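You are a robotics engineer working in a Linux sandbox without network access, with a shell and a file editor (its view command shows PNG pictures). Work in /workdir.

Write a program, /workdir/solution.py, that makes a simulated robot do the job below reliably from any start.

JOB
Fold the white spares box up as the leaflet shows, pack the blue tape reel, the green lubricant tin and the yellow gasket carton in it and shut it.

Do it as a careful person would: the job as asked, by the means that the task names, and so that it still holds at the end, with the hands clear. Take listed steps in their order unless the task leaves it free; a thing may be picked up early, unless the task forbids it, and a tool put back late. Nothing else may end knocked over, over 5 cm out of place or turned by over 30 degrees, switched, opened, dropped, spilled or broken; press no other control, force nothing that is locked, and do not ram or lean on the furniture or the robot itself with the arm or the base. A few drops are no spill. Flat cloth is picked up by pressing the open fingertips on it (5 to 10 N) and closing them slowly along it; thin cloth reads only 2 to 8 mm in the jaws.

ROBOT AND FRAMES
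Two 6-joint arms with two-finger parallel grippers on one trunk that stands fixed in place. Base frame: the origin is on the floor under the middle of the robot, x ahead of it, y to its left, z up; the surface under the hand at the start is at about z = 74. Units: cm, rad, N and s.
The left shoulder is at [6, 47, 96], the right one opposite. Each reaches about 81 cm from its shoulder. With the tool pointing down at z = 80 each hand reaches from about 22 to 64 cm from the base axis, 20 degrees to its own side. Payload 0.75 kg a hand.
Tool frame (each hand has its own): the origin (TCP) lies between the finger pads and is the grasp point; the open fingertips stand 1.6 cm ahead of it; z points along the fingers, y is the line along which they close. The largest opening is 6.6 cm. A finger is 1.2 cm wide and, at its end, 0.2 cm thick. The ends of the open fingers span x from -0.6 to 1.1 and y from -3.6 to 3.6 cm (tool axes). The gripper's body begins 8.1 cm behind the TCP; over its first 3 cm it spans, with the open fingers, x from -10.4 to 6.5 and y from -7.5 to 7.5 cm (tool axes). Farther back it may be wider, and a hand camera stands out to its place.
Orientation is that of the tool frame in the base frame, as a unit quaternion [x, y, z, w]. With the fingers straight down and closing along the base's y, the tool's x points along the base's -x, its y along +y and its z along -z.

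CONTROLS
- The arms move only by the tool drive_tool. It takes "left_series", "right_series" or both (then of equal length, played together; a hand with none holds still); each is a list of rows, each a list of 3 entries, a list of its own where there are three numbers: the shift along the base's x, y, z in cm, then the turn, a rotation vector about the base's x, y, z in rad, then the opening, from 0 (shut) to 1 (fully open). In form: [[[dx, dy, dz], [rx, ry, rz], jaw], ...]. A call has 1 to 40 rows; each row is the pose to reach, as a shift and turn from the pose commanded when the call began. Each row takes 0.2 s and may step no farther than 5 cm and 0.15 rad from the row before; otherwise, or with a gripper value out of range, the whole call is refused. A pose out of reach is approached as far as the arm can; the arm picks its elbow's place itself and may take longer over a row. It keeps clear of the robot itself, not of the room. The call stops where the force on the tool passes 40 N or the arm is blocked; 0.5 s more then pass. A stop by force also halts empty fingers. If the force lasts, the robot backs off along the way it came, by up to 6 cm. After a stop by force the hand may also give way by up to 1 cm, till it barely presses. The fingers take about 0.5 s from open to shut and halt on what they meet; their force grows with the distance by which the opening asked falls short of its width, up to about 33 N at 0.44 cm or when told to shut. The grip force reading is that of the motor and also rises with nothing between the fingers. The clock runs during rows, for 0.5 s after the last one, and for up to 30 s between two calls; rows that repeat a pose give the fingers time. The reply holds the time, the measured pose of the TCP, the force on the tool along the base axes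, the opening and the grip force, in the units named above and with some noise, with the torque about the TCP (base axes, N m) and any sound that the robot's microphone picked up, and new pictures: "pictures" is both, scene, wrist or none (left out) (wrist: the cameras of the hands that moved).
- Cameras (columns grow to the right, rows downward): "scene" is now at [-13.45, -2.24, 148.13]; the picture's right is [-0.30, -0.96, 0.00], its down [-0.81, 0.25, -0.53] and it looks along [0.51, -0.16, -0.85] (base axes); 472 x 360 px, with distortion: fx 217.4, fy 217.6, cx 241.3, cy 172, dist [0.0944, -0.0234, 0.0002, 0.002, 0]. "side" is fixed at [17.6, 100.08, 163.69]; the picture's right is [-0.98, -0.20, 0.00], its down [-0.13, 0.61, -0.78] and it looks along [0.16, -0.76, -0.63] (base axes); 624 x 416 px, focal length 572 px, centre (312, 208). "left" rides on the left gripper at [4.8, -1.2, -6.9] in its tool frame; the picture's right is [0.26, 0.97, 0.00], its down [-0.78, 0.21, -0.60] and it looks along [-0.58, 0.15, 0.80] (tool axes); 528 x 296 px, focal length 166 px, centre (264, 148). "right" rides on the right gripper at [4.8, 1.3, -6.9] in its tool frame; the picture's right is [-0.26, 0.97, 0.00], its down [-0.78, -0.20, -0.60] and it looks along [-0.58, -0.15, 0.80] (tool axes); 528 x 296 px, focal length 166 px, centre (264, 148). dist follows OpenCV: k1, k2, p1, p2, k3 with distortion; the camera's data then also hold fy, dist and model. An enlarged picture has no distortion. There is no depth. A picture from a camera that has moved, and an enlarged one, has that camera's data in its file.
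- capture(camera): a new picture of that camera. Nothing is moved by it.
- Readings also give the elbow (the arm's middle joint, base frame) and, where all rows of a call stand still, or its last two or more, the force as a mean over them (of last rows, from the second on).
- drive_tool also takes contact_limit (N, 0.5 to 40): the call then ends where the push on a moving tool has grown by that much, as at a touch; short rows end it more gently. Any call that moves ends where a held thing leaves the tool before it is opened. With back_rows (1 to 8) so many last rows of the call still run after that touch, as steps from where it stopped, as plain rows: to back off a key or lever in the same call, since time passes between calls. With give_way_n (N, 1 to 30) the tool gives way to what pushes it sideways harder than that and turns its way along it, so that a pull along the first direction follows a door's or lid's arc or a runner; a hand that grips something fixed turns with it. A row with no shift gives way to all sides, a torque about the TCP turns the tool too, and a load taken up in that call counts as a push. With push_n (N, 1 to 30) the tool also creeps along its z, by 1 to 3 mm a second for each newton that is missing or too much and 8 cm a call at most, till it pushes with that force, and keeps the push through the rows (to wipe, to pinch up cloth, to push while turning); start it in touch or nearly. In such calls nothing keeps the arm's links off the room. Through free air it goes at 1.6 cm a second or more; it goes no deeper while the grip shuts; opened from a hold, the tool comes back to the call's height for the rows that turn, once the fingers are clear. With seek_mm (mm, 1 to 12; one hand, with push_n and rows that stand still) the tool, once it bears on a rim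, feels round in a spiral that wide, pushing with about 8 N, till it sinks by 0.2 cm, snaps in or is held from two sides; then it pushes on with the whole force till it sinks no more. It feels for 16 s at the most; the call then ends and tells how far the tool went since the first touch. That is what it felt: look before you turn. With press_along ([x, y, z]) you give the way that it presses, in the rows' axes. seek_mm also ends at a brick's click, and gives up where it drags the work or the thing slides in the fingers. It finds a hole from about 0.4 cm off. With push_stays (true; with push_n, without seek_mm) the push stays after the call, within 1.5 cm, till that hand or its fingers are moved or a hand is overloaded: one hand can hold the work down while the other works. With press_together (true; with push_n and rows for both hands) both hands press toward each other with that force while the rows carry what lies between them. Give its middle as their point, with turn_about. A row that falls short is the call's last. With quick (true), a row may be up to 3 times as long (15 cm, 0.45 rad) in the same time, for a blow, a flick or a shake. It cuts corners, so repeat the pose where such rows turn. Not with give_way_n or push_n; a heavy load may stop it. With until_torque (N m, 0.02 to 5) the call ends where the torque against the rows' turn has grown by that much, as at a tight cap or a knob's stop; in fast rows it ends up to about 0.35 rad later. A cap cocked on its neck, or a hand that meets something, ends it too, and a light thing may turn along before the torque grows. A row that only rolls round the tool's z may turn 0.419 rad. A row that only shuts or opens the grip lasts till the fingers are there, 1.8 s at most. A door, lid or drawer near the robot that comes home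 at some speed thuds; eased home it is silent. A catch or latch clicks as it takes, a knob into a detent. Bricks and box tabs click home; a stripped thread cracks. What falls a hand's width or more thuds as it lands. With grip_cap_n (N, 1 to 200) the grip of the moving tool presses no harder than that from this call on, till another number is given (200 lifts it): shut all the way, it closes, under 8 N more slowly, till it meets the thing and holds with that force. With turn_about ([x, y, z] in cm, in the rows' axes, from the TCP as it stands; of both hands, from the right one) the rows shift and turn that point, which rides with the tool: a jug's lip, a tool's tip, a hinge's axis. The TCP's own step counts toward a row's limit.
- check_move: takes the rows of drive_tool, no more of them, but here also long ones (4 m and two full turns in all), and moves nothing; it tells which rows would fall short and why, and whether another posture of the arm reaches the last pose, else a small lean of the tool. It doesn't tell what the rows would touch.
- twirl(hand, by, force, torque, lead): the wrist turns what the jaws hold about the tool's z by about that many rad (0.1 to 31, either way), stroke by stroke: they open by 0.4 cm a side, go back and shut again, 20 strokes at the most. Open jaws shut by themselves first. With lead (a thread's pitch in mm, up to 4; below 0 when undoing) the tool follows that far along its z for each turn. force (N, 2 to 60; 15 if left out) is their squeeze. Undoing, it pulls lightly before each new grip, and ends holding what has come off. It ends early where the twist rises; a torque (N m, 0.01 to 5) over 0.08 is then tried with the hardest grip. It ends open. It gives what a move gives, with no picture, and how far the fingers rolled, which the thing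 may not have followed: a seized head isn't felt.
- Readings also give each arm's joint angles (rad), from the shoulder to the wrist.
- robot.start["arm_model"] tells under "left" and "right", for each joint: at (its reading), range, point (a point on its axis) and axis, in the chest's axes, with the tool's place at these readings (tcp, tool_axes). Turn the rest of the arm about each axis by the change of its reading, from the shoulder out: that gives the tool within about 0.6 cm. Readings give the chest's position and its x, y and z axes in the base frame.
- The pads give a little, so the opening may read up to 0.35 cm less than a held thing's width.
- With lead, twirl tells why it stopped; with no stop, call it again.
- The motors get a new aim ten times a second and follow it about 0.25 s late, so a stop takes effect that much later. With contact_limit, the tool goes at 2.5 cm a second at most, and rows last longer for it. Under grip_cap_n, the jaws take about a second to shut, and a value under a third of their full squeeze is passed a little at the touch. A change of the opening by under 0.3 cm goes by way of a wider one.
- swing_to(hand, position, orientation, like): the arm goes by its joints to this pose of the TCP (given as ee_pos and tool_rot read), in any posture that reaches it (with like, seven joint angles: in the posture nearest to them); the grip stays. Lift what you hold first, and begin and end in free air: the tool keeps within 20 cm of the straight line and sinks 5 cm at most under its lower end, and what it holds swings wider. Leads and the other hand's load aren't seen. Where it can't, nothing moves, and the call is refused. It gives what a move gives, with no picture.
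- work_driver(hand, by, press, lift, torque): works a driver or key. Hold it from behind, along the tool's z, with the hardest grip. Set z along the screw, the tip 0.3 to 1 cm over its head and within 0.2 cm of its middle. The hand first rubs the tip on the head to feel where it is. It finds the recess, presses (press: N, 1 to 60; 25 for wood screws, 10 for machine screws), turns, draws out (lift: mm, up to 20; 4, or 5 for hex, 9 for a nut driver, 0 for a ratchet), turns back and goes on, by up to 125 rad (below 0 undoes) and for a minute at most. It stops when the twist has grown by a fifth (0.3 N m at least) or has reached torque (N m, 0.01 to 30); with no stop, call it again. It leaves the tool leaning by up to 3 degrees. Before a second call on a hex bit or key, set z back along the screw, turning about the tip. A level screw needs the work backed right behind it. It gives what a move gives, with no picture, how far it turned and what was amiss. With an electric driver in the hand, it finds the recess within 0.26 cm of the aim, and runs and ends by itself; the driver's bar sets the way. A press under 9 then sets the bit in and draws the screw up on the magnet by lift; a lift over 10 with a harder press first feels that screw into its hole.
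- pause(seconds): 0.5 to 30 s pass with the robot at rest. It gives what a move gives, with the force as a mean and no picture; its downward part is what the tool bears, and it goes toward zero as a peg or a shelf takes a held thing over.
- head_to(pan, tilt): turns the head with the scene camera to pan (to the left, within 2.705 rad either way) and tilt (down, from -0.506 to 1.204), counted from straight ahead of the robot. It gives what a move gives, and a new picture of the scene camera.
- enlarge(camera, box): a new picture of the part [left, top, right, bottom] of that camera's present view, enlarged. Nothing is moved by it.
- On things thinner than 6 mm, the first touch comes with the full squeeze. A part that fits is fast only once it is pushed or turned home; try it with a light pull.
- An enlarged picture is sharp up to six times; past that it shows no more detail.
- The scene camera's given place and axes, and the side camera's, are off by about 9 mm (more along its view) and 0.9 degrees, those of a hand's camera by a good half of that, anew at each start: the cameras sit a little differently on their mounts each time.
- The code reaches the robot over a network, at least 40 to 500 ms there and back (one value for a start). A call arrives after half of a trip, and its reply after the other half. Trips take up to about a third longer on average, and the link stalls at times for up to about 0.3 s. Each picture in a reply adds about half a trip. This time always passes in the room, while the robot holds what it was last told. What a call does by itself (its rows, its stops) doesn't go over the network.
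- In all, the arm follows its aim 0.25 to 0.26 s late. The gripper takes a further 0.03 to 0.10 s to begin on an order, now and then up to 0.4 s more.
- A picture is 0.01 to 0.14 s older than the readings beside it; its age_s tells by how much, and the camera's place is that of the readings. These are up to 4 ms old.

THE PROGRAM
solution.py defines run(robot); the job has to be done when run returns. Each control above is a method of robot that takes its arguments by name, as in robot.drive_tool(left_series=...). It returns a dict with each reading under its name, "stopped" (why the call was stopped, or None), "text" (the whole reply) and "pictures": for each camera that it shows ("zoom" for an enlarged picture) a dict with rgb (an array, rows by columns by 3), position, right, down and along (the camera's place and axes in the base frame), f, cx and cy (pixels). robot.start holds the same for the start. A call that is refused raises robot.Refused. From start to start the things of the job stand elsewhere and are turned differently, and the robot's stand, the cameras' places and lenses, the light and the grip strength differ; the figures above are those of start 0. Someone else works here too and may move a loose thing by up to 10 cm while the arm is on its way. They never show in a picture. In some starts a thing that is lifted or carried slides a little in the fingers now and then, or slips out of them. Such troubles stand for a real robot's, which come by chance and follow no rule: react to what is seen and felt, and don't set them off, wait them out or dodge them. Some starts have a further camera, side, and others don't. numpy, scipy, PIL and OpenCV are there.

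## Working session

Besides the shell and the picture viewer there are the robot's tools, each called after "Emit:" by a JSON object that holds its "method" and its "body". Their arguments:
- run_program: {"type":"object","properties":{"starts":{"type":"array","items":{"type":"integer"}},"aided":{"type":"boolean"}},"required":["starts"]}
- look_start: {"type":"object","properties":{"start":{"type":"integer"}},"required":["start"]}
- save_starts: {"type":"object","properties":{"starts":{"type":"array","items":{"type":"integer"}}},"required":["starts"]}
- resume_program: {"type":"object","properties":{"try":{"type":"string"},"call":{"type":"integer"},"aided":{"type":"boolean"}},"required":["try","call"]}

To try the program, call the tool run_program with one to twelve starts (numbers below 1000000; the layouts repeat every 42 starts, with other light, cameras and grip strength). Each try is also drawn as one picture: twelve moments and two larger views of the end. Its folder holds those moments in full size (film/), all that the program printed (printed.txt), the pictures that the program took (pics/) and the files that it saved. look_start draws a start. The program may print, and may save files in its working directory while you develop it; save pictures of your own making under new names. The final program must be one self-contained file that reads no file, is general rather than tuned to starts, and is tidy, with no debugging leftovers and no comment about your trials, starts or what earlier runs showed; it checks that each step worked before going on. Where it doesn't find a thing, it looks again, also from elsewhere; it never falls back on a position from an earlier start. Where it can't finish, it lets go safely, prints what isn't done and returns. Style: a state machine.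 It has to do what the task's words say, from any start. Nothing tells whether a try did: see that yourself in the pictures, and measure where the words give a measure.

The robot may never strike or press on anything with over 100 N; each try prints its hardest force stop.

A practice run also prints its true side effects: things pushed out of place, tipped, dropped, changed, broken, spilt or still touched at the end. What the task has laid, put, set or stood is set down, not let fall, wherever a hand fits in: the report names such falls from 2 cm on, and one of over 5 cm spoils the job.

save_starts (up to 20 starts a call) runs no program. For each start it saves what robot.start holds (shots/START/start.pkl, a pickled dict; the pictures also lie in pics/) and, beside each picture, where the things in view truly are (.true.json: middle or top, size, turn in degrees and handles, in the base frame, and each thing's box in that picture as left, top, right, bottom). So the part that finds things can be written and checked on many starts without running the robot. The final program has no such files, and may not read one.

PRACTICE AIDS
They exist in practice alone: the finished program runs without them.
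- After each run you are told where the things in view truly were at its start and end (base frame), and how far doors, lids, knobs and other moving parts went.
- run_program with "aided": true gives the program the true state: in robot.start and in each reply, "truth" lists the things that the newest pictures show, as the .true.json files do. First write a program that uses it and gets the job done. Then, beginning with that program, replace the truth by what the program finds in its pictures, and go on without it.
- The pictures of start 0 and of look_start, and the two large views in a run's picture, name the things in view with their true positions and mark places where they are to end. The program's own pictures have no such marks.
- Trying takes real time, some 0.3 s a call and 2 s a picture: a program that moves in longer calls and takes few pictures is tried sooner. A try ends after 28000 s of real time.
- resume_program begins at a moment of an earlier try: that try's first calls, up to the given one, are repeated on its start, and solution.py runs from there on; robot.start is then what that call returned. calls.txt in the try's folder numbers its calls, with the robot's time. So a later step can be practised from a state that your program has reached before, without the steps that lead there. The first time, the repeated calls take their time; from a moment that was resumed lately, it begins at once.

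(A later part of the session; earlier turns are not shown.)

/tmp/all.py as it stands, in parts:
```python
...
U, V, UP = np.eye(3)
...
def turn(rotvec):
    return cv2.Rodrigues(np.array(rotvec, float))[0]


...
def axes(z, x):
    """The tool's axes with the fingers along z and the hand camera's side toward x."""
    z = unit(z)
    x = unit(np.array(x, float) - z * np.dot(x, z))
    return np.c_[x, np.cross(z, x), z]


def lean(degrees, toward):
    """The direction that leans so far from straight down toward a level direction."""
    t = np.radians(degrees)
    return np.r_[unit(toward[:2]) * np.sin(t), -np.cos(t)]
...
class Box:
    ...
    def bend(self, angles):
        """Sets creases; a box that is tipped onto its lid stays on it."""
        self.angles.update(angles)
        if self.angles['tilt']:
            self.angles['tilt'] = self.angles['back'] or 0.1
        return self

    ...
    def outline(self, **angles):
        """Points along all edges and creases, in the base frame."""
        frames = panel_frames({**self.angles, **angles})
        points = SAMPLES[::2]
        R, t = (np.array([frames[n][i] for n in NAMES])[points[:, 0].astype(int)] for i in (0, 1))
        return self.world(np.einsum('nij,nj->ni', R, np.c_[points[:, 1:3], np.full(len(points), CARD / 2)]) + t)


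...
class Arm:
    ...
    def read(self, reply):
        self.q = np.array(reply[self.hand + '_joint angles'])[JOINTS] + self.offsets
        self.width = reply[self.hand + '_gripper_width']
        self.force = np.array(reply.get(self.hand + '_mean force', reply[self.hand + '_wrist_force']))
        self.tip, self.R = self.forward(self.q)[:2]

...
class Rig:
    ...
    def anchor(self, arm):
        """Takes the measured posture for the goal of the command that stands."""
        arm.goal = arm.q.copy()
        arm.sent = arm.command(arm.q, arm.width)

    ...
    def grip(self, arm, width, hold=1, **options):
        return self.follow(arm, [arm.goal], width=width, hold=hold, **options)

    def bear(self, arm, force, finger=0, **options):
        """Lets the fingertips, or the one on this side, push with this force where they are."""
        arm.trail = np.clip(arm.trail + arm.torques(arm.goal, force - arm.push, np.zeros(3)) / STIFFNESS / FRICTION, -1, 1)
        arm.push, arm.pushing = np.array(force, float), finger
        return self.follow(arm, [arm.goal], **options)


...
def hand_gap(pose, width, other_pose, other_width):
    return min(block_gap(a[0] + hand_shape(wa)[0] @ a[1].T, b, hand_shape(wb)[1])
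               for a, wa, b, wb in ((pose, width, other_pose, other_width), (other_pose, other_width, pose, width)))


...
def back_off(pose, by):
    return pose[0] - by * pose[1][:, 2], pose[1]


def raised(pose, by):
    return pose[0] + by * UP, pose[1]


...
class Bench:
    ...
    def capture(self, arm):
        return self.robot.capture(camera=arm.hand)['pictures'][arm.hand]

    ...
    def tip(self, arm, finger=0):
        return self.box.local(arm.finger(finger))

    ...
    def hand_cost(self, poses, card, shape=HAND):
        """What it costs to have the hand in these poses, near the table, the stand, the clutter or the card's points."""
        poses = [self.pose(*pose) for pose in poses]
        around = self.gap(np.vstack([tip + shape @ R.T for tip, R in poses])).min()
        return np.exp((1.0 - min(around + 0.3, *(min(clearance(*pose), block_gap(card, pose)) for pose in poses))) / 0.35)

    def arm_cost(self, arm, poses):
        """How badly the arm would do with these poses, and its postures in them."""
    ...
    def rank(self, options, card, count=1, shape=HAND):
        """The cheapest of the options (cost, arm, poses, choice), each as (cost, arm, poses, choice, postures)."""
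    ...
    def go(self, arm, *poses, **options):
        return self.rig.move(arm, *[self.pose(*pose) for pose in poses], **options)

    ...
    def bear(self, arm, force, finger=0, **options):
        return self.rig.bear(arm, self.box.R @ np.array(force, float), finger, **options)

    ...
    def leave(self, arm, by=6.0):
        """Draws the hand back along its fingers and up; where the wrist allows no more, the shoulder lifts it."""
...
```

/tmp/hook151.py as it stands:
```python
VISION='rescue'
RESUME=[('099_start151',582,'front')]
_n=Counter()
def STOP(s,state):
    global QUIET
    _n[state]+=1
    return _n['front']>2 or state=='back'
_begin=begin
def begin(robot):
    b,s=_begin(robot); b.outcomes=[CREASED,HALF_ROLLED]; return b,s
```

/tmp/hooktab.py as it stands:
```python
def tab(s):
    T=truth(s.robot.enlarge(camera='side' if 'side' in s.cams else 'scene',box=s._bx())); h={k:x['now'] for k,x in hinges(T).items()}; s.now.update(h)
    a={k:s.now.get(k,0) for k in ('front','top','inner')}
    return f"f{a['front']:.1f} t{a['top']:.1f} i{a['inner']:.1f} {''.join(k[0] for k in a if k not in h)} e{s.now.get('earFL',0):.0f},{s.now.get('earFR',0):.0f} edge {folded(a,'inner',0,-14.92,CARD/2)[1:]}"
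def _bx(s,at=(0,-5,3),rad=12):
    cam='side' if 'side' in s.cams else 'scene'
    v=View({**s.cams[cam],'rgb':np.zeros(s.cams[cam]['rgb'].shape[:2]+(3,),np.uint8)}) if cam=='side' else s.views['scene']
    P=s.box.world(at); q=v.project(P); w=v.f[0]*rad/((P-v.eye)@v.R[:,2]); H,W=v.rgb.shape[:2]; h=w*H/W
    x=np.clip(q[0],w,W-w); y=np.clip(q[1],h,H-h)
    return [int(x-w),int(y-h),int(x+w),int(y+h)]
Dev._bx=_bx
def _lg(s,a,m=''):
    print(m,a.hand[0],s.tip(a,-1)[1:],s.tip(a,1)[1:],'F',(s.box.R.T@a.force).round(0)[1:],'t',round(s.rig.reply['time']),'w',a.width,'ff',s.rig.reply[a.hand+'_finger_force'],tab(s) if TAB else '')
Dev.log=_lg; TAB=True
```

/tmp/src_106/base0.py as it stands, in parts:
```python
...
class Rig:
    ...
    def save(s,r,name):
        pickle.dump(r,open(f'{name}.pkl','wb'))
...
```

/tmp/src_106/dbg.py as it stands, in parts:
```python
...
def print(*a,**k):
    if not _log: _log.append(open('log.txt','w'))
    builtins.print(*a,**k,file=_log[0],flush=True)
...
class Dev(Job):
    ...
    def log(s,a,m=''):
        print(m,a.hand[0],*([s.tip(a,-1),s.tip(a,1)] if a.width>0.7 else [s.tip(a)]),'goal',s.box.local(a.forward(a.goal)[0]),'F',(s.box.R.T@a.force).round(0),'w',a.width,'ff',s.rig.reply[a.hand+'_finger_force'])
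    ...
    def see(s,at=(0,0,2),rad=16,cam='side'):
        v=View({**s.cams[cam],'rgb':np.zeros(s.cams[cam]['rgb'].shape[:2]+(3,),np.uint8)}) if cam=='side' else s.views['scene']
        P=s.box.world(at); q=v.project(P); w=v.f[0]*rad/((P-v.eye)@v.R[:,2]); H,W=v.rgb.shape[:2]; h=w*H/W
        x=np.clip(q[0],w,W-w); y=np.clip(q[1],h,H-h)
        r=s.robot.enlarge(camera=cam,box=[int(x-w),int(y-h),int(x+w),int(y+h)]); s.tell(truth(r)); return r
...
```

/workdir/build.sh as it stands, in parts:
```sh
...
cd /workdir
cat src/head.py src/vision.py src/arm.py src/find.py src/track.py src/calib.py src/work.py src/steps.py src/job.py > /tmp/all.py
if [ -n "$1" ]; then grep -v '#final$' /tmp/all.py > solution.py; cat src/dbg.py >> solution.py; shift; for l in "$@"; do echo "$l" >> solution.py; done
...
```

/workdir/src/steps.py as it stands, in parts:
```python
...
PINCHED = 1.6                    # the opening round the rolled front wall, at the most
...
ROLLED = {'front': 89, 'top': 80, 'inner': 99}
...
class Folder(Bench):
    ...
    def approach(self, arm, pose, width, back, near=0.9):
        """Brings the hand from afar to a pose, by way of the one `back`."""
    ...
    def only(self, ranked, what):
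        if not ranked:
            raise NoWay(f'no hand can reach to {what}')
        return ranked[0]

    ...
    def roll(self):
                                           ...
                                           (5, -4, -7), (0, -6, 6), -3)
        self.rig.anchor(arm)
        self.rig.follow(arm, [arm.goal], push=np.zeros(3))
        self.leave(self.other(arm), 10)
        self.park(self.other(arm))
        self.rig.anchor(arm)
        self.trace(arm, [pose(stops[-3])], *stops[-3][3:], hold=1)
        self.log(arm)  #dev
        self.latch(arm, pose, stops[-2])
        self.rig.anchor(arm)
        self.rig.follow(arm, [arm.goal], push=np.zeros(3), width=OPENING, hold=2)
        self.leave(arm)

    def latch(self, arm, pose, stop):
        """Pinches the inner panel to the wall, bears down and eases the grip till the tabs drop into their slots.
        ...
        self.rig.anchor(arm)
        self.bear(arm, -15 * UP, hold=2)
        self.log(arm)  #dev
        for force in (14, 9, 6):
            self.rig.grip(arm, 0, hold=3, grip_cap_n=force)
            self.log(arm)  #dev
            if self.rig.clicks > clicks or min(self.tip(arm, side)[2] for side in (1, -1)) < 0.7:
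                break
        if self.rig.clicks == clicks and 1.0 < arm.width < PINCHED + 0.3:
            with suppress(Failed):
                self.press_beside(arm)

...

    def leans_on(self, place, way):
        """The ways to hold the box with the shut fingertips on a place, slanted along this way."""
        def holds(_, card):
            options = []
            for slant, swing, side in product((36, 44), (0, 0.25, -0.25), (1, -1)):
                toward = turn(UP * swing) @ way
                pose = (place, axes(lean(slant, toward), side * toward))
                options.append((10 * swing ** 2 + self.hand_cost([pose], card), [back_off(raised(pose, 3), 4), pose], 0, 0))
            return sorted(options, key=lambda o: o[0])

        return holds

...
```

Emit:
{"method": "resume_program", "body": {"try": "098_start151", "call": 688, "aided": true}}

```text
start 151: the program ran to its end; ended at 1901 s after 115 calls; force stops 0; side effects: none; picture: runs/109_start151/film.png
truly, at the start (base frame, cm): white spares box middle [36.2, 18.1, 74.1], turned -112.0 degrees; blue tape reel middle [44.2, -8.9, 74.8], turned -171.0 degrees; white spares box inside top [36.3, 18.1, 74.3], turned -112.0 degrees; green lubricant tin middle [33.4, -4.2, 74.9], turned -162.0 degrees; yellow gasket carton middle [55.0, -3.4, 74.9], turned 163.0 degrees; white spares box front wall middle [28.7, 21.1, 74.1], turned to -0.0 degrees (shut 90.0, open 0.0); white spares box right side middle [32.0, 7.6, 74.1], turned to 0.0 degrees (shut 90.0, open 0.0); white spares box wall top middle [26.3, 22.0, 74.1], turned to -0.0 degrees (shut 90.0, open 0.0); white spares box right front ear middle [24.3, 10.7, 74.1], turned to -0.0 degrees (shut 90.0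, open 0.0); white spares box inner wall middle [24.1, 22.9, 74.1], turned to -0.0 degrees (shut 90.0, open 0.0); white spares box back wall middle [43.7, 15.2, 74.1], turned to -0.0 degrees (shut 90.0, open 0.0); white spares box right back ear middle [39.5, 4.7, 74.1], turned to 0.0 degrees (shut 90.0, open 0.0); black diffuser middle [32.3, -24.2, 75.2], turned -90.0 degrees; white spares box left side middle [40.3, 28.7, 74.1], turned to 0.0 degrees (shut 90.0, open 0.0); white spares box left front ear middle [32.6, 31.7, 74.1], turned to -0.0 degrees (shut 90.0, open 0.0); black diffuser middle [41.1, -24.2, 75.2], turned -90.0 degrees
truly, at the end (base frame, cm): white spares box middle [31.6, 9.0, 74.2], turned 6.0 degrees; blue tape reel middle [54.4, -17.7, 74.8], turned 176.0 degrees; white spares box inside top [31.5, 9.2, 74.3], turned 6.0 degrees; green lubricant tin middle [34.7, -40.2, 74.9], turned -164.0 degrees; yellow gasket carton middle [61.5, -40.7, 74.9], turned 72.0 degrees; clamp bridge middle [30.3, 45.0, 74.7], turned 0.0 degrees; clamp bridge middle [35.8, 45.0, 74.7], turned 0.0 degrees; cream impeller middle [32.3, -33.0, 75.0], turned -90.0 degrees; white spares box lid flap middle [29.1, 31.6, 74.2], turned to 0.0 degrees (shut 90.0, open 0.0); black diffuser middle [32.3, -24.2, 75.2], turned -90.0 degrees; black thumb knob middle [42.8, 41.8, 74.9], turned -90.0 degrees; cream impeller middle [41.1, -33.0, 75.0], turned -73.0 degrees; black diffuser middle [41.1, -24.2, 75.2], turned -90.0 degrees; black thumb knob middle [42.8, 48.2, 74.9], turned -90.0 degrees; white spares box lid middle [29.9, 24.5, 74.2], turned to -0.0 degrees (shut 90.0, open 0.0); white spares box right lid wing middle [40.1, 25.9, 74.2], turned to 0.4 degrees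 (shut 90.0, open 0.0)
truly, parts that move: white spares box front wall turns from 90 (shut) to 0 (open) degrees: -0 at the start, -0 to 90.9 on the way, 52.1 at the end; white spares box right side turns from 90 (shut) to 0 (open) degrees: 0 at the start, 0 to 91.7 on the way, 91.1 at the end; white spares box wall top turns from 90 (shut) to 0 (open) degrees: -0 at the start, -0 to 59.5 on the way, 30.4 at the end; white spares box right front ear turns from 90 (shut) to 0 (open) degrees: -0 at the start, -0 to 97.3 on the way, 92.7 at the end; white spares box inner wall turns from 90 (shut) to 0 (open) degrees: -0 at the start, -0 to 138.4 on the way, 47.3 at the end; white spares box back wall turns from 90 (shut) to 0 (open) degrees: -0 at the start, -1 to 8.8 on the way, 0 at the end; white spares box right back ear turns from 90 (shut) to 0 (open) degrees: 0 at the start, 0 to 85.1 on the way, 85.1 at the end; white spares box left side turns from 90 (shut) to 0 (open) degrees: 0 at the start, 0 to 91.8 on the way, 91.8 at the end
front real 246
```

```bash
cd /workdir; grep -v price $(ls -d runs/*_start151 | tail -1)/log.txt | cut -c1-200 | grep -v '^\[-[0-9]'
```

```text
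resume ('099_start151', 582, 'front')
   track 11 0 0.82
   see 590 ([34.8, 3.9, 74.1], 3.0, 0) 
   VISION err [ 0.1 -0.1  0.3  0. ] {} 3s
== front call 590 t 1683 real 8 spot [35.   4.2  3.8  0. ]
   pair roll the front wall right [10.8  4.1  5.1  1.8] [-3. -1.  6.] hold [-1.5   2.2   0.43] [-0.42 -0.52 -0.74] 3.0
 r [-6.77  2.35] [-3.41  1.28] F [-8.  1.] t 1746 w 3.53 ff 1.1 f85.1 t53.0 i92.0  e89,89 edge [-3.2   1.78]
 r [-6.03  1.73] [-3.75  1.01] F [-6.  4.] t 1752 w 2.39 ff 29.7 f90.6 t17.3 i137.0  e91,91 edge [-3.95  1.42]
lifted r [-5.54  2.77] [-3.63  2.19] F [-5.  3.] t 1758 w 2.0 ff 30.8 f90.7 t18.1 i137.8  e90,90 edge [-4.04  1.37]
 r [-6.64  2.66] [-3.29  1.14] F [-3. -1.] t 1762 w 3.68 ff 8.4 f84.2 t35.9 i104.2  e89,89 edge [-3.12  2.18]
 r [-6.32  2.31] [-3.14  0.92] F [-5. -0.] t 1768 w 3.48 ff 32.4 f85.2 t21.9 i117.5  e89,89 edge [-3.2   2.23]
lifted r [-6.48  3.04] [-3.31  1.62] F [-10.   2.] t 1773 w 3.47 ff 32.6 f84.8 t19.7 i118.1  e89,89 edge [-3.16  2.34]
 r [-6.28  1.52] [-3.36  0.29] F [-2. 12.] t 1776 w 3.16 ff 31.9 f87.8 t20.0 i124.8  e90,90 edge [-3.42  1.87]
 r [-6.29  1.52] [-3.35  0.29] F [-4. 12.] t 1779 w 3.19 ff 14.2 f87.7 t21.0 i124.0  e90,90 edge [-3.42  1.86]
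   track 11 0 0.77
   see 641 ([33.3, 5.7, 74.2], 4.0, 0) earFR 89 earFL 89 front 52 top 38 inner 82
   VISION err [ 0.1 -0.1  0.3  0. ] {'inner': -16, 'top': 18, 'earFL': -5, 'earFR': -5} 3s
== front call 641 t 1791 real 124 spot [33.5  6.1  4.3  0. ]
   pair roll the front wall right [11.   4.3  5.2  1.8] [-3. -1.  6.] hold [-1.5   2.2   0.43] [-0.42 -0.52 -0.74] 3.0
 r [-6.93  2.37] [-3.19  1.15] F [-3.  1.] t 1850 w 3.94 ff 19.0 f70.0 t32.2 i92.1  e89,89 edge [-3.33  3.84]
 r [-6.86  2.33] [-3.14  1.14] F [-9.  6.] t 1856 w 3.9 ff 31.7 f69.6 t30.4 i93.8  e89,89 edge [-3.37  3.87]
lifted r [-6.77  2.97] [-3.05  1.8 ] F [-11.   2.] t 1861 w 3.89 ff 31.8 f67.0 t28.4 i95.3  e89,89 edge [-3.56  4.01]
 r [-6.93  2.46] [-3.43  1.04] F [-10.   1.] t 1865 w 3.78 ff 12.4 f65.2 t35.7 i87.8  e89,89 edge [-3.6   4.09]
 r [-6.77  2.23] [-3.3   0.85] F [-10.   4.] t 1871 w 3.73 ff 31.2 f64.6 t36.7 i86.8  e89,89 edge [-3.63  4.11]
lifted r [-6.51  3.03] [-3.08  1.67] F [-7.  1.] t 1876 w 3.69 ff 31.4 f60.2 t37.0 i86.6  e89,89 edge [-3.94  4.27]
 r [-4.55  1.7 ] [-3.74  1.41] F [ 2. 14.] t 1879 w 0.86 ff 32.8 f90.9 t15.9 i25.9  e95,97 edge [-2.91  8.05]
 r [-4.61  1.69] [-3.75  1.4 ] F [ 5. 15.] t 1882 w 0.91 ff 14.2 f90.8 t16.1 i25.7  e95,96 edge [-2.92  8.05]
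 r [-4.58  1.66] [-3.71  1.36] F [-1. 14.] t 1884 w 0.92 ff 10.3 f90.8 t16.3 i25.7  e95,96 edge [-2.91  8.04]
 r [-4.67  1.58] [-3.76  1.26] F [-2. 14.] t 1886 w 0.97 ff 7.5 f90.8 t16.6 i25.9  e95,95 edge [-2.88  8.02]
   track 11 0 0.8
   see 697 ([31.6, 9.0, 74.2], 6.0, 0) earFR 93 earFL 93 front 52 top 30 inner 47
   VISION err [ 0.  -0.1  0.2  0. ] {'inner': -7, 'top': 9, 'earFL': -9, 'earFR': -8} 2s
== front call 697 t 1898 real 246 spot [31.7  9.3  6.6  0. ]
```

```bash
cd /workdir; cp src/steps.py /tmp/steps_beside.py; python3 - <<'E'
s=open('src/steps.py').read()
old=s[s.index("        if self.rig.clicks == clicks and 1.0"):s.index("    def leans_on")]
new='''
    def latch_pressed(self, arm):
        """Pinches the inner panel to the wall while the other hand keeps the wall's top down, and then presses the tabs home."""
        def press(force):
            self.rig.anchor(other)
            self.bear(other, -force * UP, hold=3)
            self.log(other); self.log(arm)  #dev

        other, R, options, card = self.other(arm), self.box.R.T @ arm.R, [], self.box.bend(ROLLED).outline()
        for sway in (0.1, 0.25):
            aside = (self.tip(arm), turn(-np.sign(R[1, 1]) * R[:, 1] * (sway - np.arcsin(R[0, 2]))) @ R)
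            awkward = self.hand_cost([aside], card) + self.arm_cost(arm, [aside])[0] + 8 * sway
            for slant, swing, side in product((25, 35, 45, 55), (0, 0.35, 0.7, 1.0, 1.25), (1, -1)):
                toward = turn(UP * swing) @ -U
                pose = (np.array([6.6, -5.6, 5.2]), axes(lean(slant, toward), side * np.cross(UP, toward)))
                cost = awkward + (slant / 40) ** 2 + 2 * swing ** 2 + np.exp((2.0 - hand_gap(pose, 0, aside, arm.width)) / 0.5)
                options.append((cost, other, [back_off(raised(pose, 3), 2), pose], aside))
        _, _, poses, aside, _ = self.only(self.rank(options, card), 'press the front wall home')
        print('   beside', poses[1][1][:, 2], aside[1][:, 2], self.box.origin - self.off)  #dev
        self.rig.anchor(arm)
        self.go(arm, aside)
        self.log(arm); self.see((0, -5, 3), 14, 'scene')  #dev
        self.approach(other, poses[1], 0, poses[0], near=1.5)
        clicks = self.rig.clicks
        press(5)
        self.rig.grip(arm, 0, hold=8, grip_cap_n=200)
        self.log(arm)  #dev
        if arm.width > PINCHED:
            press(0)
        self.rig.grip(arm, 0, hold=3, grip_cap_n=12)
        for force in (10, 16):
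            if self.rig.clicks == clicks:
                press(force)
        self.capture(other)  #dev
        self.leave(other)

'''
s=s.replace(old,new).replace("        self.latch(arm, pose, stops[-2])\n","        self.latch_pressed(arm)\n")
open('src/steps.py','w').write(s)
E
./build.sh dev "$(cat /tmp/hook151.py /tmp/hooktab.py)"
```

```text
(no output)
```

Emit:
{"method": "resume_program", "body": {"try": "098_start151", "call": 688, "aided": true}}

```text
start 151: the program ran to its end; ended at 1899 s after 116 calls; force stops 0; side effects: none; picture: runs/110_start151/film.png
truly, at the start (base frame, cm): white spares box middle [36.2, 18.1, 74.1], turned -112.0 degrees; blue tape reel middle [44.2, -8.9, 74.8], turned -171.0 degrees; white spares box inside top [36.3, 18.1, 74.3], turned -112.0 degrees; green lubricant tin middle [33.4, -4.2, 74.9], turned -162.0 degrees; yellow gasket carton middle [55.0, -3.4, 74.9], turned 163.0 degrees; white spares box front wall middle [28.7, 21.1, 74.1], turned to -0.0 degrees (shut 90.0, open 0.0); white spares box right side middle [32.0, 7.6, 74.1], turned to 0.0 degrees (shut 90.0, open 0.0); white spares box wall top middle [26.3, 22.0, 74.1], turned to -0.0 degrees (shut 90.0, open 0.0); white spares box right front ear middle [24.3, 10.7, 74.1], turned to -0.0 degrees (shut 90.0, open 0.0); white spares box inner wall middle [24.1, 22.9, 74.1], turned to -0.0 degrees (shut 90.0, open 0.0); white spares box back wall middle [43.7, 15.2, 74.1], turned to -0.0 degrees (shut 90.0, open 0.0); white spares box right back ear middle [39.5, 4.7, 74.1], turned to 0.0 degrees (shut 90.0, open 0.0); black diffuser middle [32.3, -24.2, 75.2], turned -90.0 degrees; white spares box left side middle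 [40.3, 28.7, 74.1], turned to 0.0 degrees (shut 90.0, open 0.0); white spares box left front ear middle [32.6, 31.7, 74.1], turned to -0.0 degrees (shut 90.0, open 0.0); black diffuser middle [41.1, -24.2, 75.2], turned -90.0 degrees
truly, at the end (base frame, cm): white spares box middle [34.5, 4.3, 74.1], turned 1.0 degrees; blue tape reel middle [54.4, -17.7, 74.8], turned 176.0 degrees; white spares box inside top [34.5, 4.5, 74.3], turned 1.0 degrees; green lubricant tin middle [34.7, -40.2, 74.9], turned -164.0 degrees; yellow gasket carton middle [61.5, -40.7, 74.9], turned 72.0 degrees; cream impeller middle [32.3, -33.0, 75.0], turned -90.0 degrees; black diffuser middle [32.3, -24.2, 75.2], turned -90.0 degrees; cream impeller middle [41.1, -33.0, 75.0], turned -73.0 degrees; clamp bridge middle [30.3, 45.0, 74.7], turned 0.0 degrees; black diffuser middle [41.1, -24.2, 75.2], turned -90.0 degrees; clamp bridge middle [35.8, 45.0, 74.7], turned 0.0 degrees; black thumb knob middle [42.8, 41.8, 74.9], turned -90.0 degrees; white spares box lid flap middle [34.1, 27.1, 74.2], turned to 0.0 degrees (shut 90.0, open 0.0); black thumb knob middle [42.8, 48.2, 74.9], turned -90.0 degrees; cream impeller middle [49.9, -33.0, 75.0], turned -56.0 degrees; blue valve cap middle [50.0, 41.8, 75.7], turned -90.0 degrees
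truly, parts that move: white spares box front wall turns from 90 (shut) to 0 (open) degrees: -0 at the start, -0 to 90.6 on the way, 52.2 at the end; white spares box right side turns from 90 (shut) to 0 (open) degrees: 0 at the start, 0 to 91.8 on the way, 91.8 at the end; white spares box wall top turns from 90 (shut) to 0 (open) degrees: -0 at the start, -0 to 69.9 on the way, 45.5 at the end; white spares box right front ear turns from 90 (shut) to 0 (open) degrees: -0 at the start, -0 to 91.4 on the way, 89.5 at the end; white spares box inner wall turns from 90 (shut) to 0 (open) degrees: -0 at the start, -0 to 111.1 on the way, 65.6 at the end; white spares box back wall turns from 90 (shut) to 0 (open) degrees: -0 at the start, -0 to 0.3 on the way, 0 at the end; white spares box right back ear turns from 90 (shut) to 0 (open) degrees: 0 at the start, 0 to 85.1 on the way, 85.1 at the end; white spares box left side turns from 90 (shut) to 0 (open) degrees: 0 at the start, 0 to 91.7 on the way, 91.5 at the end
front real 296
```

```bash
cd /workdir; grep -v price $(ls -d runs/*_start151 | tail -1)/log.txt | cut -c1-200 | grep -v '^\[-[0-9]'
```

```text
resume ('099_start151', 582, 'front')
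   track 11 0 0.82
   see 590 ([34.8, 3.9, 74.1], 3.0, 0) 
   VISION err [ 0.1 -0.1  0.3  0. ] {} 3s
== front call 590 t 1683 real 10 spot [35.   4.2  3.8  0. ]
   pair roll the front wall right [10.7  4.1  5.1  1.8] [-3. -1.  6.] hold [-1.5   2.2   0.43] [-0.42 -0.52 -0.74] 3.0
   beside [-0.44 -0.69 -0.57] [ 0.25  0.   -0.97] [34.89  3.84 74.09]
 r [-6.46  1.4 ] [-3.82  1.41] F [ 6. -0.] t 1744 w 2.64 ff 1.3 f87.1 t63.5 i91.5  e90,90 edge [-3.66  1.2 ]
   see 617 ([34.9, 3.6, 74.1], 4.0, 0) earFR 90 earFL 90 front 87 top 64 inner 92
   travel via 1 0.7 0.4
 l [-4.72  3.71] [-4.72  3.71] F [2. 6.] t 1755 w 0.0 ff 25.8 f87.0 t65.1 i89.7  e90,90 edge [-3.64  1.19]
 r [-6.44  1.37] [-3.8   1.38] F [ 4. -1.] t 1755 w 2.64 ff 1.1 f87.0 t65.1 i89.7  e90,90 edge [-3.64  1.19]
 r [-5.62  1.41] [-4.75  1.42] F [ 2. -0.] t 1759 w 0.87 ff 33.0 f90.1 t69.0 i111.1  e90,90 edge [-5.3   0.65]
 l [-4.56  3.48] [-4.56  3.48] F [-6. 12.] t 1764 w 0.0 ff 25.2 f90.0 t69.0 i111.1  e90,90 edge [-5.3   0.65]
 r [-5.61  1.36] [-4.76  1.37] F [ 4. -0.] t 1764 w 0.86 ff 13.9 f90.0 t69.0 i111.1  e90,90 edge [-5.3   0.65]
 l [-4.37  3.33] [-4.37  3.33] F [-7. 21.] t 1767 w 0.0 ff 25.5 f90.0 t69.0 i111.1  e90,90 edge [-5.3   0.65]
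 r [-5.61  1.34] [-4.75  1.34] F [ 3. -0.] t 1767 w 0.86 ff 14.6 f90.0 t69.0 i111.1  e90,90 edge [-5.3   0.65]
   track 11 0 0.77
   see 642 ([34.6, 4.0, 74.1], 2.0, 0) front 52 top 46 inner 66
   VISION err [ 0.1 -0.1 -0.   0. ] {'inner': 18, 'top': -18} 2s
== front call 642 t 1790 real 144 spot [34.8  4.3  2.3  0. ]
   pair roll the front wall right [11.   4.4  5.1  1.8] [-3. -1.  6.] hold [-1.5   2.2   0.43] [-0.4  -0.53 -0.74] 3.0
   beside [-0.44 -0.69 -0.57] [ 0.25 -0.   -0.97] [34.66  4.03 74.09]
 r [-6.42  1.47] [-3.75  1.47] F [ 6. -1.] t 1849 w 2.67 ff 0.8 f86.9 t62.7 i91.6  e90,90 edge [-3.63  1.24]
   see 670 ([34.7, 3.9, 74.1], 3.0, 0) front 87 top 63 inner 92
   travel via 1 0.7 0.4
 l [-4.63  3.8 ] [-4.62  3.79] F [-0.  2.] t 1864 w 0.01 ff 25.6 f86.9 t62.6 i91.3  e90,90 edge [-3.6   1.25]
 r [-6.3   1.55] [-3.63  1.56] F [ 3. -0.] t 1864 w 2.67 ff 1.5 f86.9 t62.6 i91.3  e90,90 edge [-3.6   1.25]
 r [-5.48  1.47] [-4.64  1.47] F [3. 0.] t 1868 w 0.84 ff 32.2 f90.0 t69.9 i110.2  e90,90 edge [-5.3   0.64]
 l [-4.44  3.55] [-4.44  3.54] F [-6. 10.] t 1873 w 0.01 ff 25.9 f90.0 t69.9 i110.2  e90,90 edge [-5.3   0.64]
 r [-5.55  1.46] [-4.66  1.47] F [2. 0.] t 1873 w 0.89 ff 14.3 f90.0 t69.9 i110.2  e90,90 edge [-5.3   0.64]
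 l [-4.21  3.36] [-4.2   3.35] F [-6. 19.] t 1876 w 0.01 ff 25.6 f90.0 t69.9 i110.2  e90,90 edge [-5.3   0.64]
 r [-5.53  1.46] [-4.64  1.47] F [3. 0.] t 1876 w 0.89 ff 14.5 f90.0 t69.9 i110.2  e90,90 edge [-5.3   0.64]
   track 11 0 0.77
   see 698 ([34.5, 4.3, 74.1], 1.0, 0) front 52 top 46 inner 66
   VISION err [ 0.1 -0.   0.   0. ] {'inner': 18, 'top': -18} 2s
== front call 698 t 1896 real 296 spot [34.6  4.7  1.2  0. ]
```

```bash
cd /workdir; f=$(ls -v runs/110_start151/pics/*left.png | tail -1); python3 -c "
from PIL import Image
im=Image.open('$f'); im.crop((130,40,400,230)).resize((1080,760),Image.BICUBIC).save('/tmp/m.png')"; sed -n 41,66p src/arm.py
```

```text
    def torques(self, q, force, at):
        return self.jacobian(q).T @ np.r_[force, np.cross(self.forward(q)[1] @ at, force)]

    def command(self, q, width=0.0, pushing=True):
        """The joint angles to command, so that the hand is at the true posture q and the finger `pushing` pushes."""
        load = self.torques(q, self.push * pushing, [0, self.pushing * width / 2, 0])
        load += self.torques(q, [0, 0, WEIGHT], [0, 0, -WEIGHT_BACK])
        return q - self.offsets + self.trail * FRICTION + load / STIFFNESS

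    def advance(self, q):
        self.trail = np.clip(self.trail + (q - self.goal) / 0.002, -1, 1)
        self.goal = q.copy()

    def forward(self, q):
        """Fingertip place, tool axes, and the joints' places and axes."""
        R, t, points, dirs = np.eye(3), np.zeros(3), [], []
        for point, axis, angle in zip(self.points, self.axes, q - self.home):
            points.append(R @ point + t)
            dirs.append(R @ axis)
            step = turn(axis * angle)
            t, R = t + R @ (point - step @ point), R @ step
        return R @ self.p0 + t, R @ self.R0, np.array(points), np.array(dirs)

    def jacobian(self, q):
        tip, _, points, dirs = self.forward(q)
```

View /tmp/m.png

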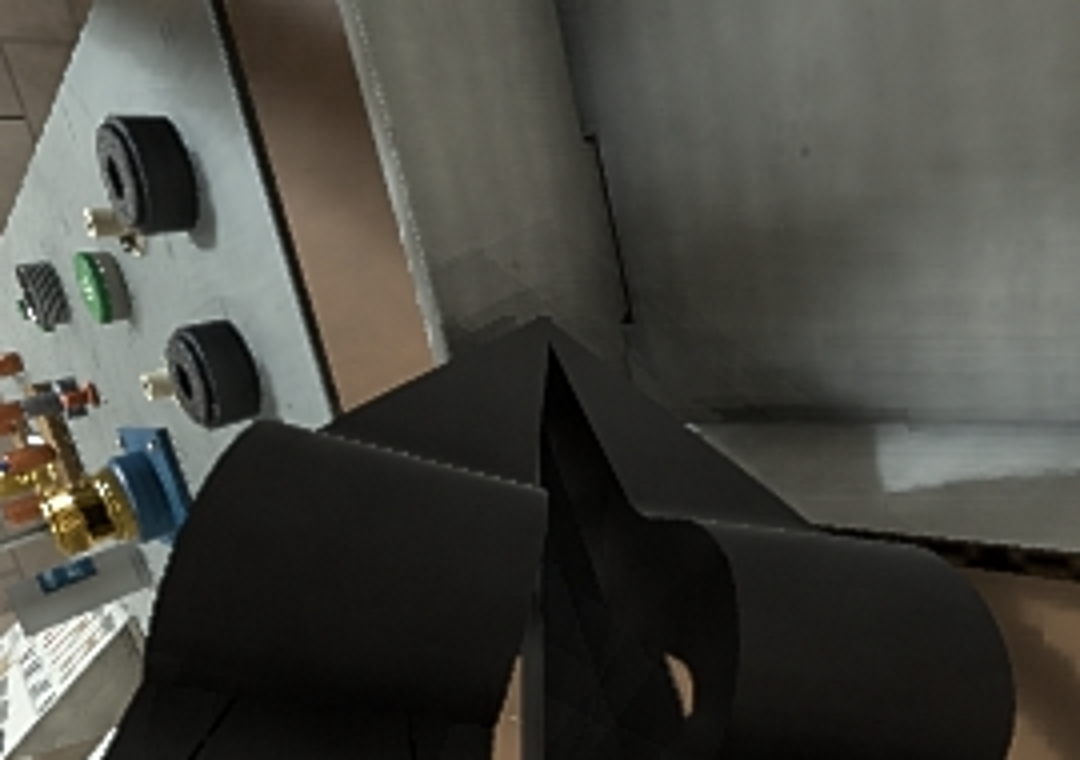

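```bash
cd /workdir; python3 - <<'E'
s=open('src/steps.py').read()
s=s.replace("pose = (np.array([6.6, -5.6, 5.2]), axes(","pose = (np.array([7.0, -5.5, 4.6]) + 1.1 * toward, axes(").replace("product((25, 35, 45, 55), (0, 0.35, 0.7, 1.0, 1.25), (1, -1))","product((48, 56), (0.5, 0.75, 1.0, 1.25), (1, -1))").replace("""near=1.5)
        clicks""","""near=1.8)
        self.log(other)  #dev
        clicks""")
open('src/steps.py','w').write(s)
E
./build.sh dev "$(cat /tmp/hook151.py /tmp/hooktab.py)"
```

```text
(no output)
```

Emit:
{"method": "resume_program", "body": {"try": "098_start151", "call": 688, "aided": true}}

```text
start 151: the program ran to its end; ended at 1822 s after 80 calls; force stops 0; side effects: none; picture: runs/111_start151/film.png
truly, at the start (base frame, cm): white spares box middle [36.2, 18.1, 74.1], turned -112.0 degrees; blue tape reel middle [44.2, -8.9, 74.8], turned -171.0 degrees; white spares box inside top [36.3, 18.1, 74.3], turned -112.0 degrees; green lubricant tin middle [33.4, -4.2, 74.9], turned -162.0 degrees; yellow gasket carton middle [55.0, -3.4, 74.9], turned 163.0 degrees; white spares box front wall middle [28.7, 21.1, 74.1], turned to -0.0 degrees (shut 90.0, open 0.0); white spares box right side middle [32.0, 7.6, 74.1], turned to 0.0 degrees (shut 90.0, open 0.0); white spares box wall top middle [26.3, 22.0, 74.1], turned to -0.0 degrees (shut 90.0, open 0.0); white spares box right front ear middle [24.3, 10.7, 74.1], turned to -0.0 degrees (shut 90.0, open 0.0); white spares box inner wall middle [24.1, 22.9, 74.1], turned to -0.0 degrees (shut 90.0, open 0.0); white spares box back wall middle [43.7, 15.2, 74.1], turned to -0.0 degrees (shut 90.0, open 0.0); white spares box right back ear middle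 [39.5, 4.7, 74.1], turned to 0.0 degrees (shut 90.0, open 0.0); black diffuser middle [32.3, -24.2, 75.2], turned -90.0 degrees; white spares box left side middle [40.3, 28.7, 74.1], turned to 0.0 degrees (shut 90.0, open 0.0); white spares box left front ear middle [32.6, 31.7, 74.1], turned to -0.0 degrees (shut 90.0, open 0.0); black diffuser middle [41.1, -24.2, 75.2], turned -90.0 degrees
truly, at the end (base frame, cm): white spares box middle [34.6, 4.3, 74.2], turned 3.0 degrees; blue tape reel middle [54.4, -17.7, 74.8], turned 176.0 degrees; white spares box inside top [34.6, 4.4, 74.3], turned 3.0 degrees; green lubricant tin middle [34.7, -40.2, 74.9], turned -164.0 degrees; yellow gasket carton middle [61.5, -40.7, 74.9], turned 72.0 degrees; cream impeller middle [32.3, -33.0, 75.0], turned -90.0 degrees; clamp bridge middle [30.3, 45.0, 74.7], turned 0.0 degrees; clamp bridge middle [35.8, 45.0, 74.7], turned 0.0 degrees; black diffuser middle [32.3, -24.2, 75.2], turned -90.0 degrees; cream impeller middle [41.1, -33.0, 75.0], turned -73.0 degrees; black thumb knob middle [42.8, 41.8, 74.9], turned -90.0 degrees; black diffuser middle [41.1, -24.2, 75.2], turned -90.0 degrees; white spares box lid flap middle [33.3, 27.0, 74.2], turned to 0.0 degrees (shut 90.0, open 0.0); black thumb knob middle [42.8, 48.2, 74.9], turned -90.0 degrees; blue valve cap middle [50.0, 41.8, 75.7], turned -90.0 degrees; cream impeller middle [49.9, -33.0, 75.0], turned -56.0 degrees
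truly, parts that move: white spares box front wall turns from 90 (shut) to 0 (open) degrees: -0 at the start, -0 to 90.6 on the way, 89.6 at the end; white spares box right side turns from 90 (shut) to 0 (open) degrees: 0 at the start, 0 to 91.7 on the way, 91.4 at the end; white spares box wall top turns from 90 (shut) to 0 (open) degrees: -0 at the start, -0 to 71.4 on the way, 70.2 at the end; white spares box right front ear turns from 90 (shut) to 0 (open) degrees: -0 at the start, -0 to 92.7 on the way, 89.6 at the end; white spares box inner wall turns from 90 (shut) to 0 (open) degrees: -0 at the start, -0 to 109.4 on the way, 107.3 at the end; white spares box back wall turns from 90 (shut) to 0 (open) degrees: -0 at the start, -0.1 to 0.3 on the way, -0.1 at the end; white spares box right back ear turns from 90 (shut) to 0 (open) degrees: 0 at the start, 0 to 85.1 on the way, 85.1 at the end; white spares box left side turns from 90 (shut) to 0 (open) degrees: 0 at the start, 0 to 91.7 on the way, 91.5 at the end
front real 177
```

```bash
cd /workdir; grep -v price $(ls -d runs/*_start151 | tail -1)/log.txt | cut -c1-200 | grep -v '^\[-[0-9]'
```

```text
resume ('099_start151', 582, 'front')
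   track 11 0 0.82
   see 590 ([34.8, 3.9, 74.1], 3.0, 0) 
   VISION err [ 0.1 -0.1  0.3  0. ] {} 2s
== front call 590 t 1683 real 11 spot [35.   4.2  3.8  0. ]
   pair roll the front wall right [10.8  4.1  5.1  1.8] [-3. -1.  6.] hold [-1.5   2.2   0.43] [-0.42 -0.52 -0.74] 3.0
   beside [-0.45 -0.7  -0.56] [ 0.25 -0.   -0.97] [34.93  3.88 74.09]
 r [-6.31  1.44] [-3.67  1.45] F [ 6. -0.] t 1746 w 2.64 ff 0.6 f87.0 t62.7 i92.0  e90,90 edge [-3.65  1.22]
   see 618 ([34.8, 3.8, 74.2], 4.0, 0) earFR 90 earFL 90 front 87 top 63 inner 92
   travel via 1 0.5 0.2
 l [-6.37  4.65] [-6.37  4.65] F [6. 3.] t 1758 w 0.0 ff 26.2 f87.0 t62.7 i91.8  e90,90 edge [-3.64  1.23]
 l [-6.38  4.55] [-6.38  4.55] F [-1. 12.] t 1760 w 0.0 ff 25.7 f87.3 t69.9 i84.3  e90,90 edge [-3.58  1.15]
 r [-6.22  1.56] [-3.61  1.57] F [ 3. -2.] t 1760 w 2.61 ff 0.6 f87.3 t69.9 i84.3  e90,90 edge [-3.58  1.15]
 r [-5.57  1.49] [-4.72  1.49] F [2. 0.] t 1765 w 0.85 ff 24.0 f90.0 t70.8 i109.3  e90,90 edge [-5.29  0.63]
 l [-6.15  4.43] [-6.15  4.43] F [-2. 21.] t 1770 w 0.0 ff 25.7 f90.5 t70.7 i109.4  e90,90 edge [-5.29  0.62]
 r [-5.54  1.5 ] [-4.69  1.5 ] F [ 2. -0.] t 1770 w 0.85 ff 23.9 f90.5 t70.8 i109.4  e90,90 edge [-5.3   0.62]
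 l [-6.04  4.43] [-6.04  4.43] F [-7. 30.] t 1773 w 0.0 ff 25.4 f90.6 t70.8 i109.3  e90,90 edge [-5.29  0.62]
 r [-5.58  1.44] [-4.73  1.44] F [ 1. -0.] t 1773 w 0.85 ff 24.4 f90.6 t70.8 i109.3  e90,90 edge [-5.29  0.62]
   track 11 0 0.8
   see 646 ([34.6, 4.4, 74.1], 3.0, 0) front 90 top 70 inner 108
   VISION err [ 0.2 -0.1  0.1  0. ] {'top': -25, 'inner': -17} 2s
== front call 646 t 1793 real 140 spot [34.8  4.8  3.5  0. ]
 r [-5.58  4.8 ] [-5.58  4.8 ] F [ 1. 15.] t 1808 w 0.0 ff 0.0 f89.8 t70.0 i107.9  e90,90 edge [-5.14  0.64]
 r [-5.58  4.8 ] [-5.58  4.8 ] F [-2. 20.] t 1810 w 0.0 ff 0.2 f89.7 t70.3 i107.5  e90,90 edge [-5.14  0.64]
 r [-5.58  4.8 ] [-5.58  4.8 ] F [-2. 27.] t 1812 w 0.0 ff 0.1 f89.6 t70.6 i107.1  e90,90 edge [-5.13  0.64]
   track 11 0 0.8
   see 662 ([34.6, 4.3, 74.2], 3.0, 0) front 90 top 70 inner 107
   VISION err [ 0.1 -0.1  0.1  0. ] {'top': -25, 'inner': -16} 3s
== front call 662 t 1820 real 177 spot [34.8  4.6  3.5  0. ]
```

```bash
cd /workdir && ls && diff /tmp/src_106/steps.py src/steps.py; wc -l src/*.py /tmp/final_106.py
```

```text
build.sh
cache
pics
runs
shots
solution.py
src
start0
tools
6a7
> PINCH_AT = -3.0                  # where along that wall it is pinched
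428,429c429,431
<         if self.box.angles['top'] + self.box.angles['inner'] > 76:      # half rolled: the inner panel now lies between the fingers
<             stops.append((1, on_wall(78, 2.6), 47, 5.6, pressing(78, 2)))
---
>         if self.box.angles['top'] + self.box.angles['inner'] > 76:      # half rolled: the outer finger has to keep the wall up
>             stops.append((1, on_wall(84, 2.7), 47, 5.8, pressing(84, 3)))
>             arc = [((85, 48, 36, 2.6), 2.7, 3.5, 1), ((86, 62, 42, 2.6), 2.5, 3.5, 3), ((87, 82, 44, 2.9), 2.2, 2.5, 4)]
436,438c438,440
<         for angles, height, on, down in (((77, 54, 36), 2.6, 0.5, 3), ((78, 72, 40), 2.4, 0, 4),
<                                          ((84, 88, 42), 2.2, 0, 4), ((87, 95, 48), 1.8, 0.5, 5)):
<             place = on_front(*angles, 3.1)
---
>             arc = [((77, 54, 36, 3.1), 2.6, 0.5, 3), ((78, 72, 40, 3.1), 2.4, 0, 4), ((84, 88, 42, 3.1), 2.2, 0, 4)]
>         for angles, height, on, down in arc + [((87, 95, 48, 3.1), 1.8, 0.5, 5)]:
>             place = on_front(*angles)
445c447
<         arm, pose = yield from self.stroke(-V, stops, self.holds_on(places), (-3,), 'roll the front wall', [HALF_ROLLED, ROLLED],
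---
>         arm, pose = yield from self.stroke(-V, stops, self.holds_on(places), (PINCH_AT,), 'roll the front wall', [HALF_ROLLED, ROLLED],
454c456
<         self.latch(arm, pose, stops[-2])
---
>         self.latch_pressed(arm)
464c466,467
<         for steeper in (-12 * (self.attempts['pinch'] % 2), 9):
---
>         clicks = self.rig.clicks
>         for steeper in (0, 9):
484d486
<         clicks = self.rig.clicks
489a492,527
> 
>     def latch_pressed(self, arm):
>         """Pinches the inner panel to the wall while the other hand keeps the wall's top down, and then presses the tabs home."""
>         def press(force):
>             self.rig.anchor(other)
>             self.bear(other, -force * UP, hold=3)
>             self.log(other); self.log(arm)  #dev
> 
>         other, R, options, card = self.other(arm), self.box.R.T @ arm.R, [], self.box.bend(ROLLED).outline()
>         for sway in (0.1, 0.25):
>             aside = (self.tip(arm), turn(-np.sign(R[1, 1]) * R[:, 1] * (sway - np.arcsin(R[0, 2]))) @ R)
>             awkward = self.hand_cost([aside], card) + self.arm_cost(arm, [aside])[0] + 8 * sway
>             for slant, swing, side in product((48, 56), (0.5, 0.75, 1.0, 1.25), (1, -1)):
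>                 toward = turn(UP * swing) @ -U
>                 pose = (np.array([7.0, -5.5, 4.6]) + 1.1 * toward, axes(lean(slant, toward), side * np.cross(UP, toward)))
>                 cost = awkward + (slant / 40) ** 2 + 2 * swing ** 2 + np.exp((2.0 - hand_gap(pose, 0, aside, arm.width)) / 0.5)
>                 options.append((cost, other, [back_off(raised(pose, 3), 2), pose], aside))
>         _, _, poses, aside, _ = self.only(self.rank(options, card), 'press the front wall home')
>         print('   beside', poses[1][1][:, 2], aside[1][:, 2], self.box.origin - self.off)  #dev
>         self.rig.anchor(arm)
>         self.go(arm, aside)
>         self.log(arm); self.see((0, -5, 3), 14, 'scene')  #dev
>         self.approach(other, poses[1], 0, poses[0], near=1.8)
>         self.log(other)  #dev
>         clicks = self.rig.clicks
>         press(5)
>         self.rig.grip(arm, 0, hold=8, grip_cap_n=200)
>         self.log(arm)  #dev
>         if arm.width > PINCHED:
>             press(0)
>         self.rig.grip(arm, 0, hold=3, grip_cap_n=12)
>         for force in (10, 16):
>             if self.rig.clicks == clicks:
>                 press(force)
>         self.capture(other)  #dev
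>         self.leave(other)
   236 src/arm.py
    42 src/base0.py
   175 src/calib.py
   120 src/dbg.py
    33 src/exp0.py
    11 src/exp_fetch.py
    22 src/exp_force.py
     3 src/exp_halt.py
    90 src/exp_lift.py
    22 src/exp_roll.py
   177 src/find.py
    17 src/geom0.py
    57 src/head.py
   452 src/job.py
    27 src/kin0.py
   749 src/steps.py
    93 src/track.py
   340 src/vision.py
   249 src/work.py
  2440 /tmp/final_106.py
  5355 total
```

```bash
cd /workdir && cat /tmp/hook151.py /tmp/hooktab.py; cat build.sh
```

```text
VISION='rescue'
RESUME=[('099_start151',582,'front')]
_n=Counter()
def STOP(s,state):
    global QUIET
    _n[state]+=1
    return _n['front']>2 or state=='back'
_begin=begin
def begin(robot):
    b,s=_begin(robot); b.outcomes=[CREASED,HALF_ROLLED]; return b,s
def tab(s):
    T=truth(s.robot.enlarge(camera='side' if 'side' in s.cams else 'scene',box=s._bx())); h={k:x['now'] for k,x in hinges(T).items()}; s.now.update(h)
    a={k:s.now.get(k,0) for k in ('front','top','inner')}
    return f"f{a['front']:.1f} t{a['top']:.1f} i{a['inner']:.1f} {''.join(k[0] for k in a if k not in h)} e{s.now.get('earFL',0):.0f},{s.now.get('earFR',0):.0f} edge {folded(a,'inner',0,-14.92,CARD/2)[1:]}"
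def _bx(s,at=(0,-5,3),rad=12):
    cam='side' if 'side' in s.cams else 'scene'
    v=View({**s.cams[cam],'rgb':np.zeros(s.cams[cam]['rgb'].shape[:2]+(3,),np.uint8)}) if cam=='side' else s.views['scene']
    P=s.box.world(at); q=v.project(P); w=v.f[0]*rad/((P-v.eye)@v.R[:,2]); H,W=v.rgb.shape[:2]; h=w*H/W
    x=np.clip(q[0],w,W-w); y=np.clip(q[1],h,H-h)
    return [int(x-w),int(y-h),int(x+w),int(y+h)]
Dev._bx=_bx
def _lg(s,a,m=''):
    print(m,a.hand[0],s.tip(a,-1)[1:],s.tip(a,1)[1:],'F',(s.box.R.T@a.force).round(0)[1:],'t',round(s.rig.reply['time']),'w',a.width,'ff',s.rig.reply[a.hand+'_finger_force'],tab(s) if TAB else '')
Dev.log=_lg; TAB=True
#!/bin/bash
# build.sh            -> final program;  build.sh dev [settings] -> development build
cd /workdir
cat src/head.py src/vision.py src/arm.py src/find.py src/track.py src/calib.py src/work.py src/steps.py src/job.py > /tmp/all.py
if [ -n "$1" ]; then grep -v '#final$' /tmp/all.py > solution.py; cat src/dbg.py >> solution.py; shift; for l in "$@"; do echo "$l" >> solution.py; done
else grep -v '#dev$' /tmp/all.py | sed 's/  #final$//' > solution.py; fi
python3 -c "import ast;ast.parse(open('/workdir/solution.py').read())"
```

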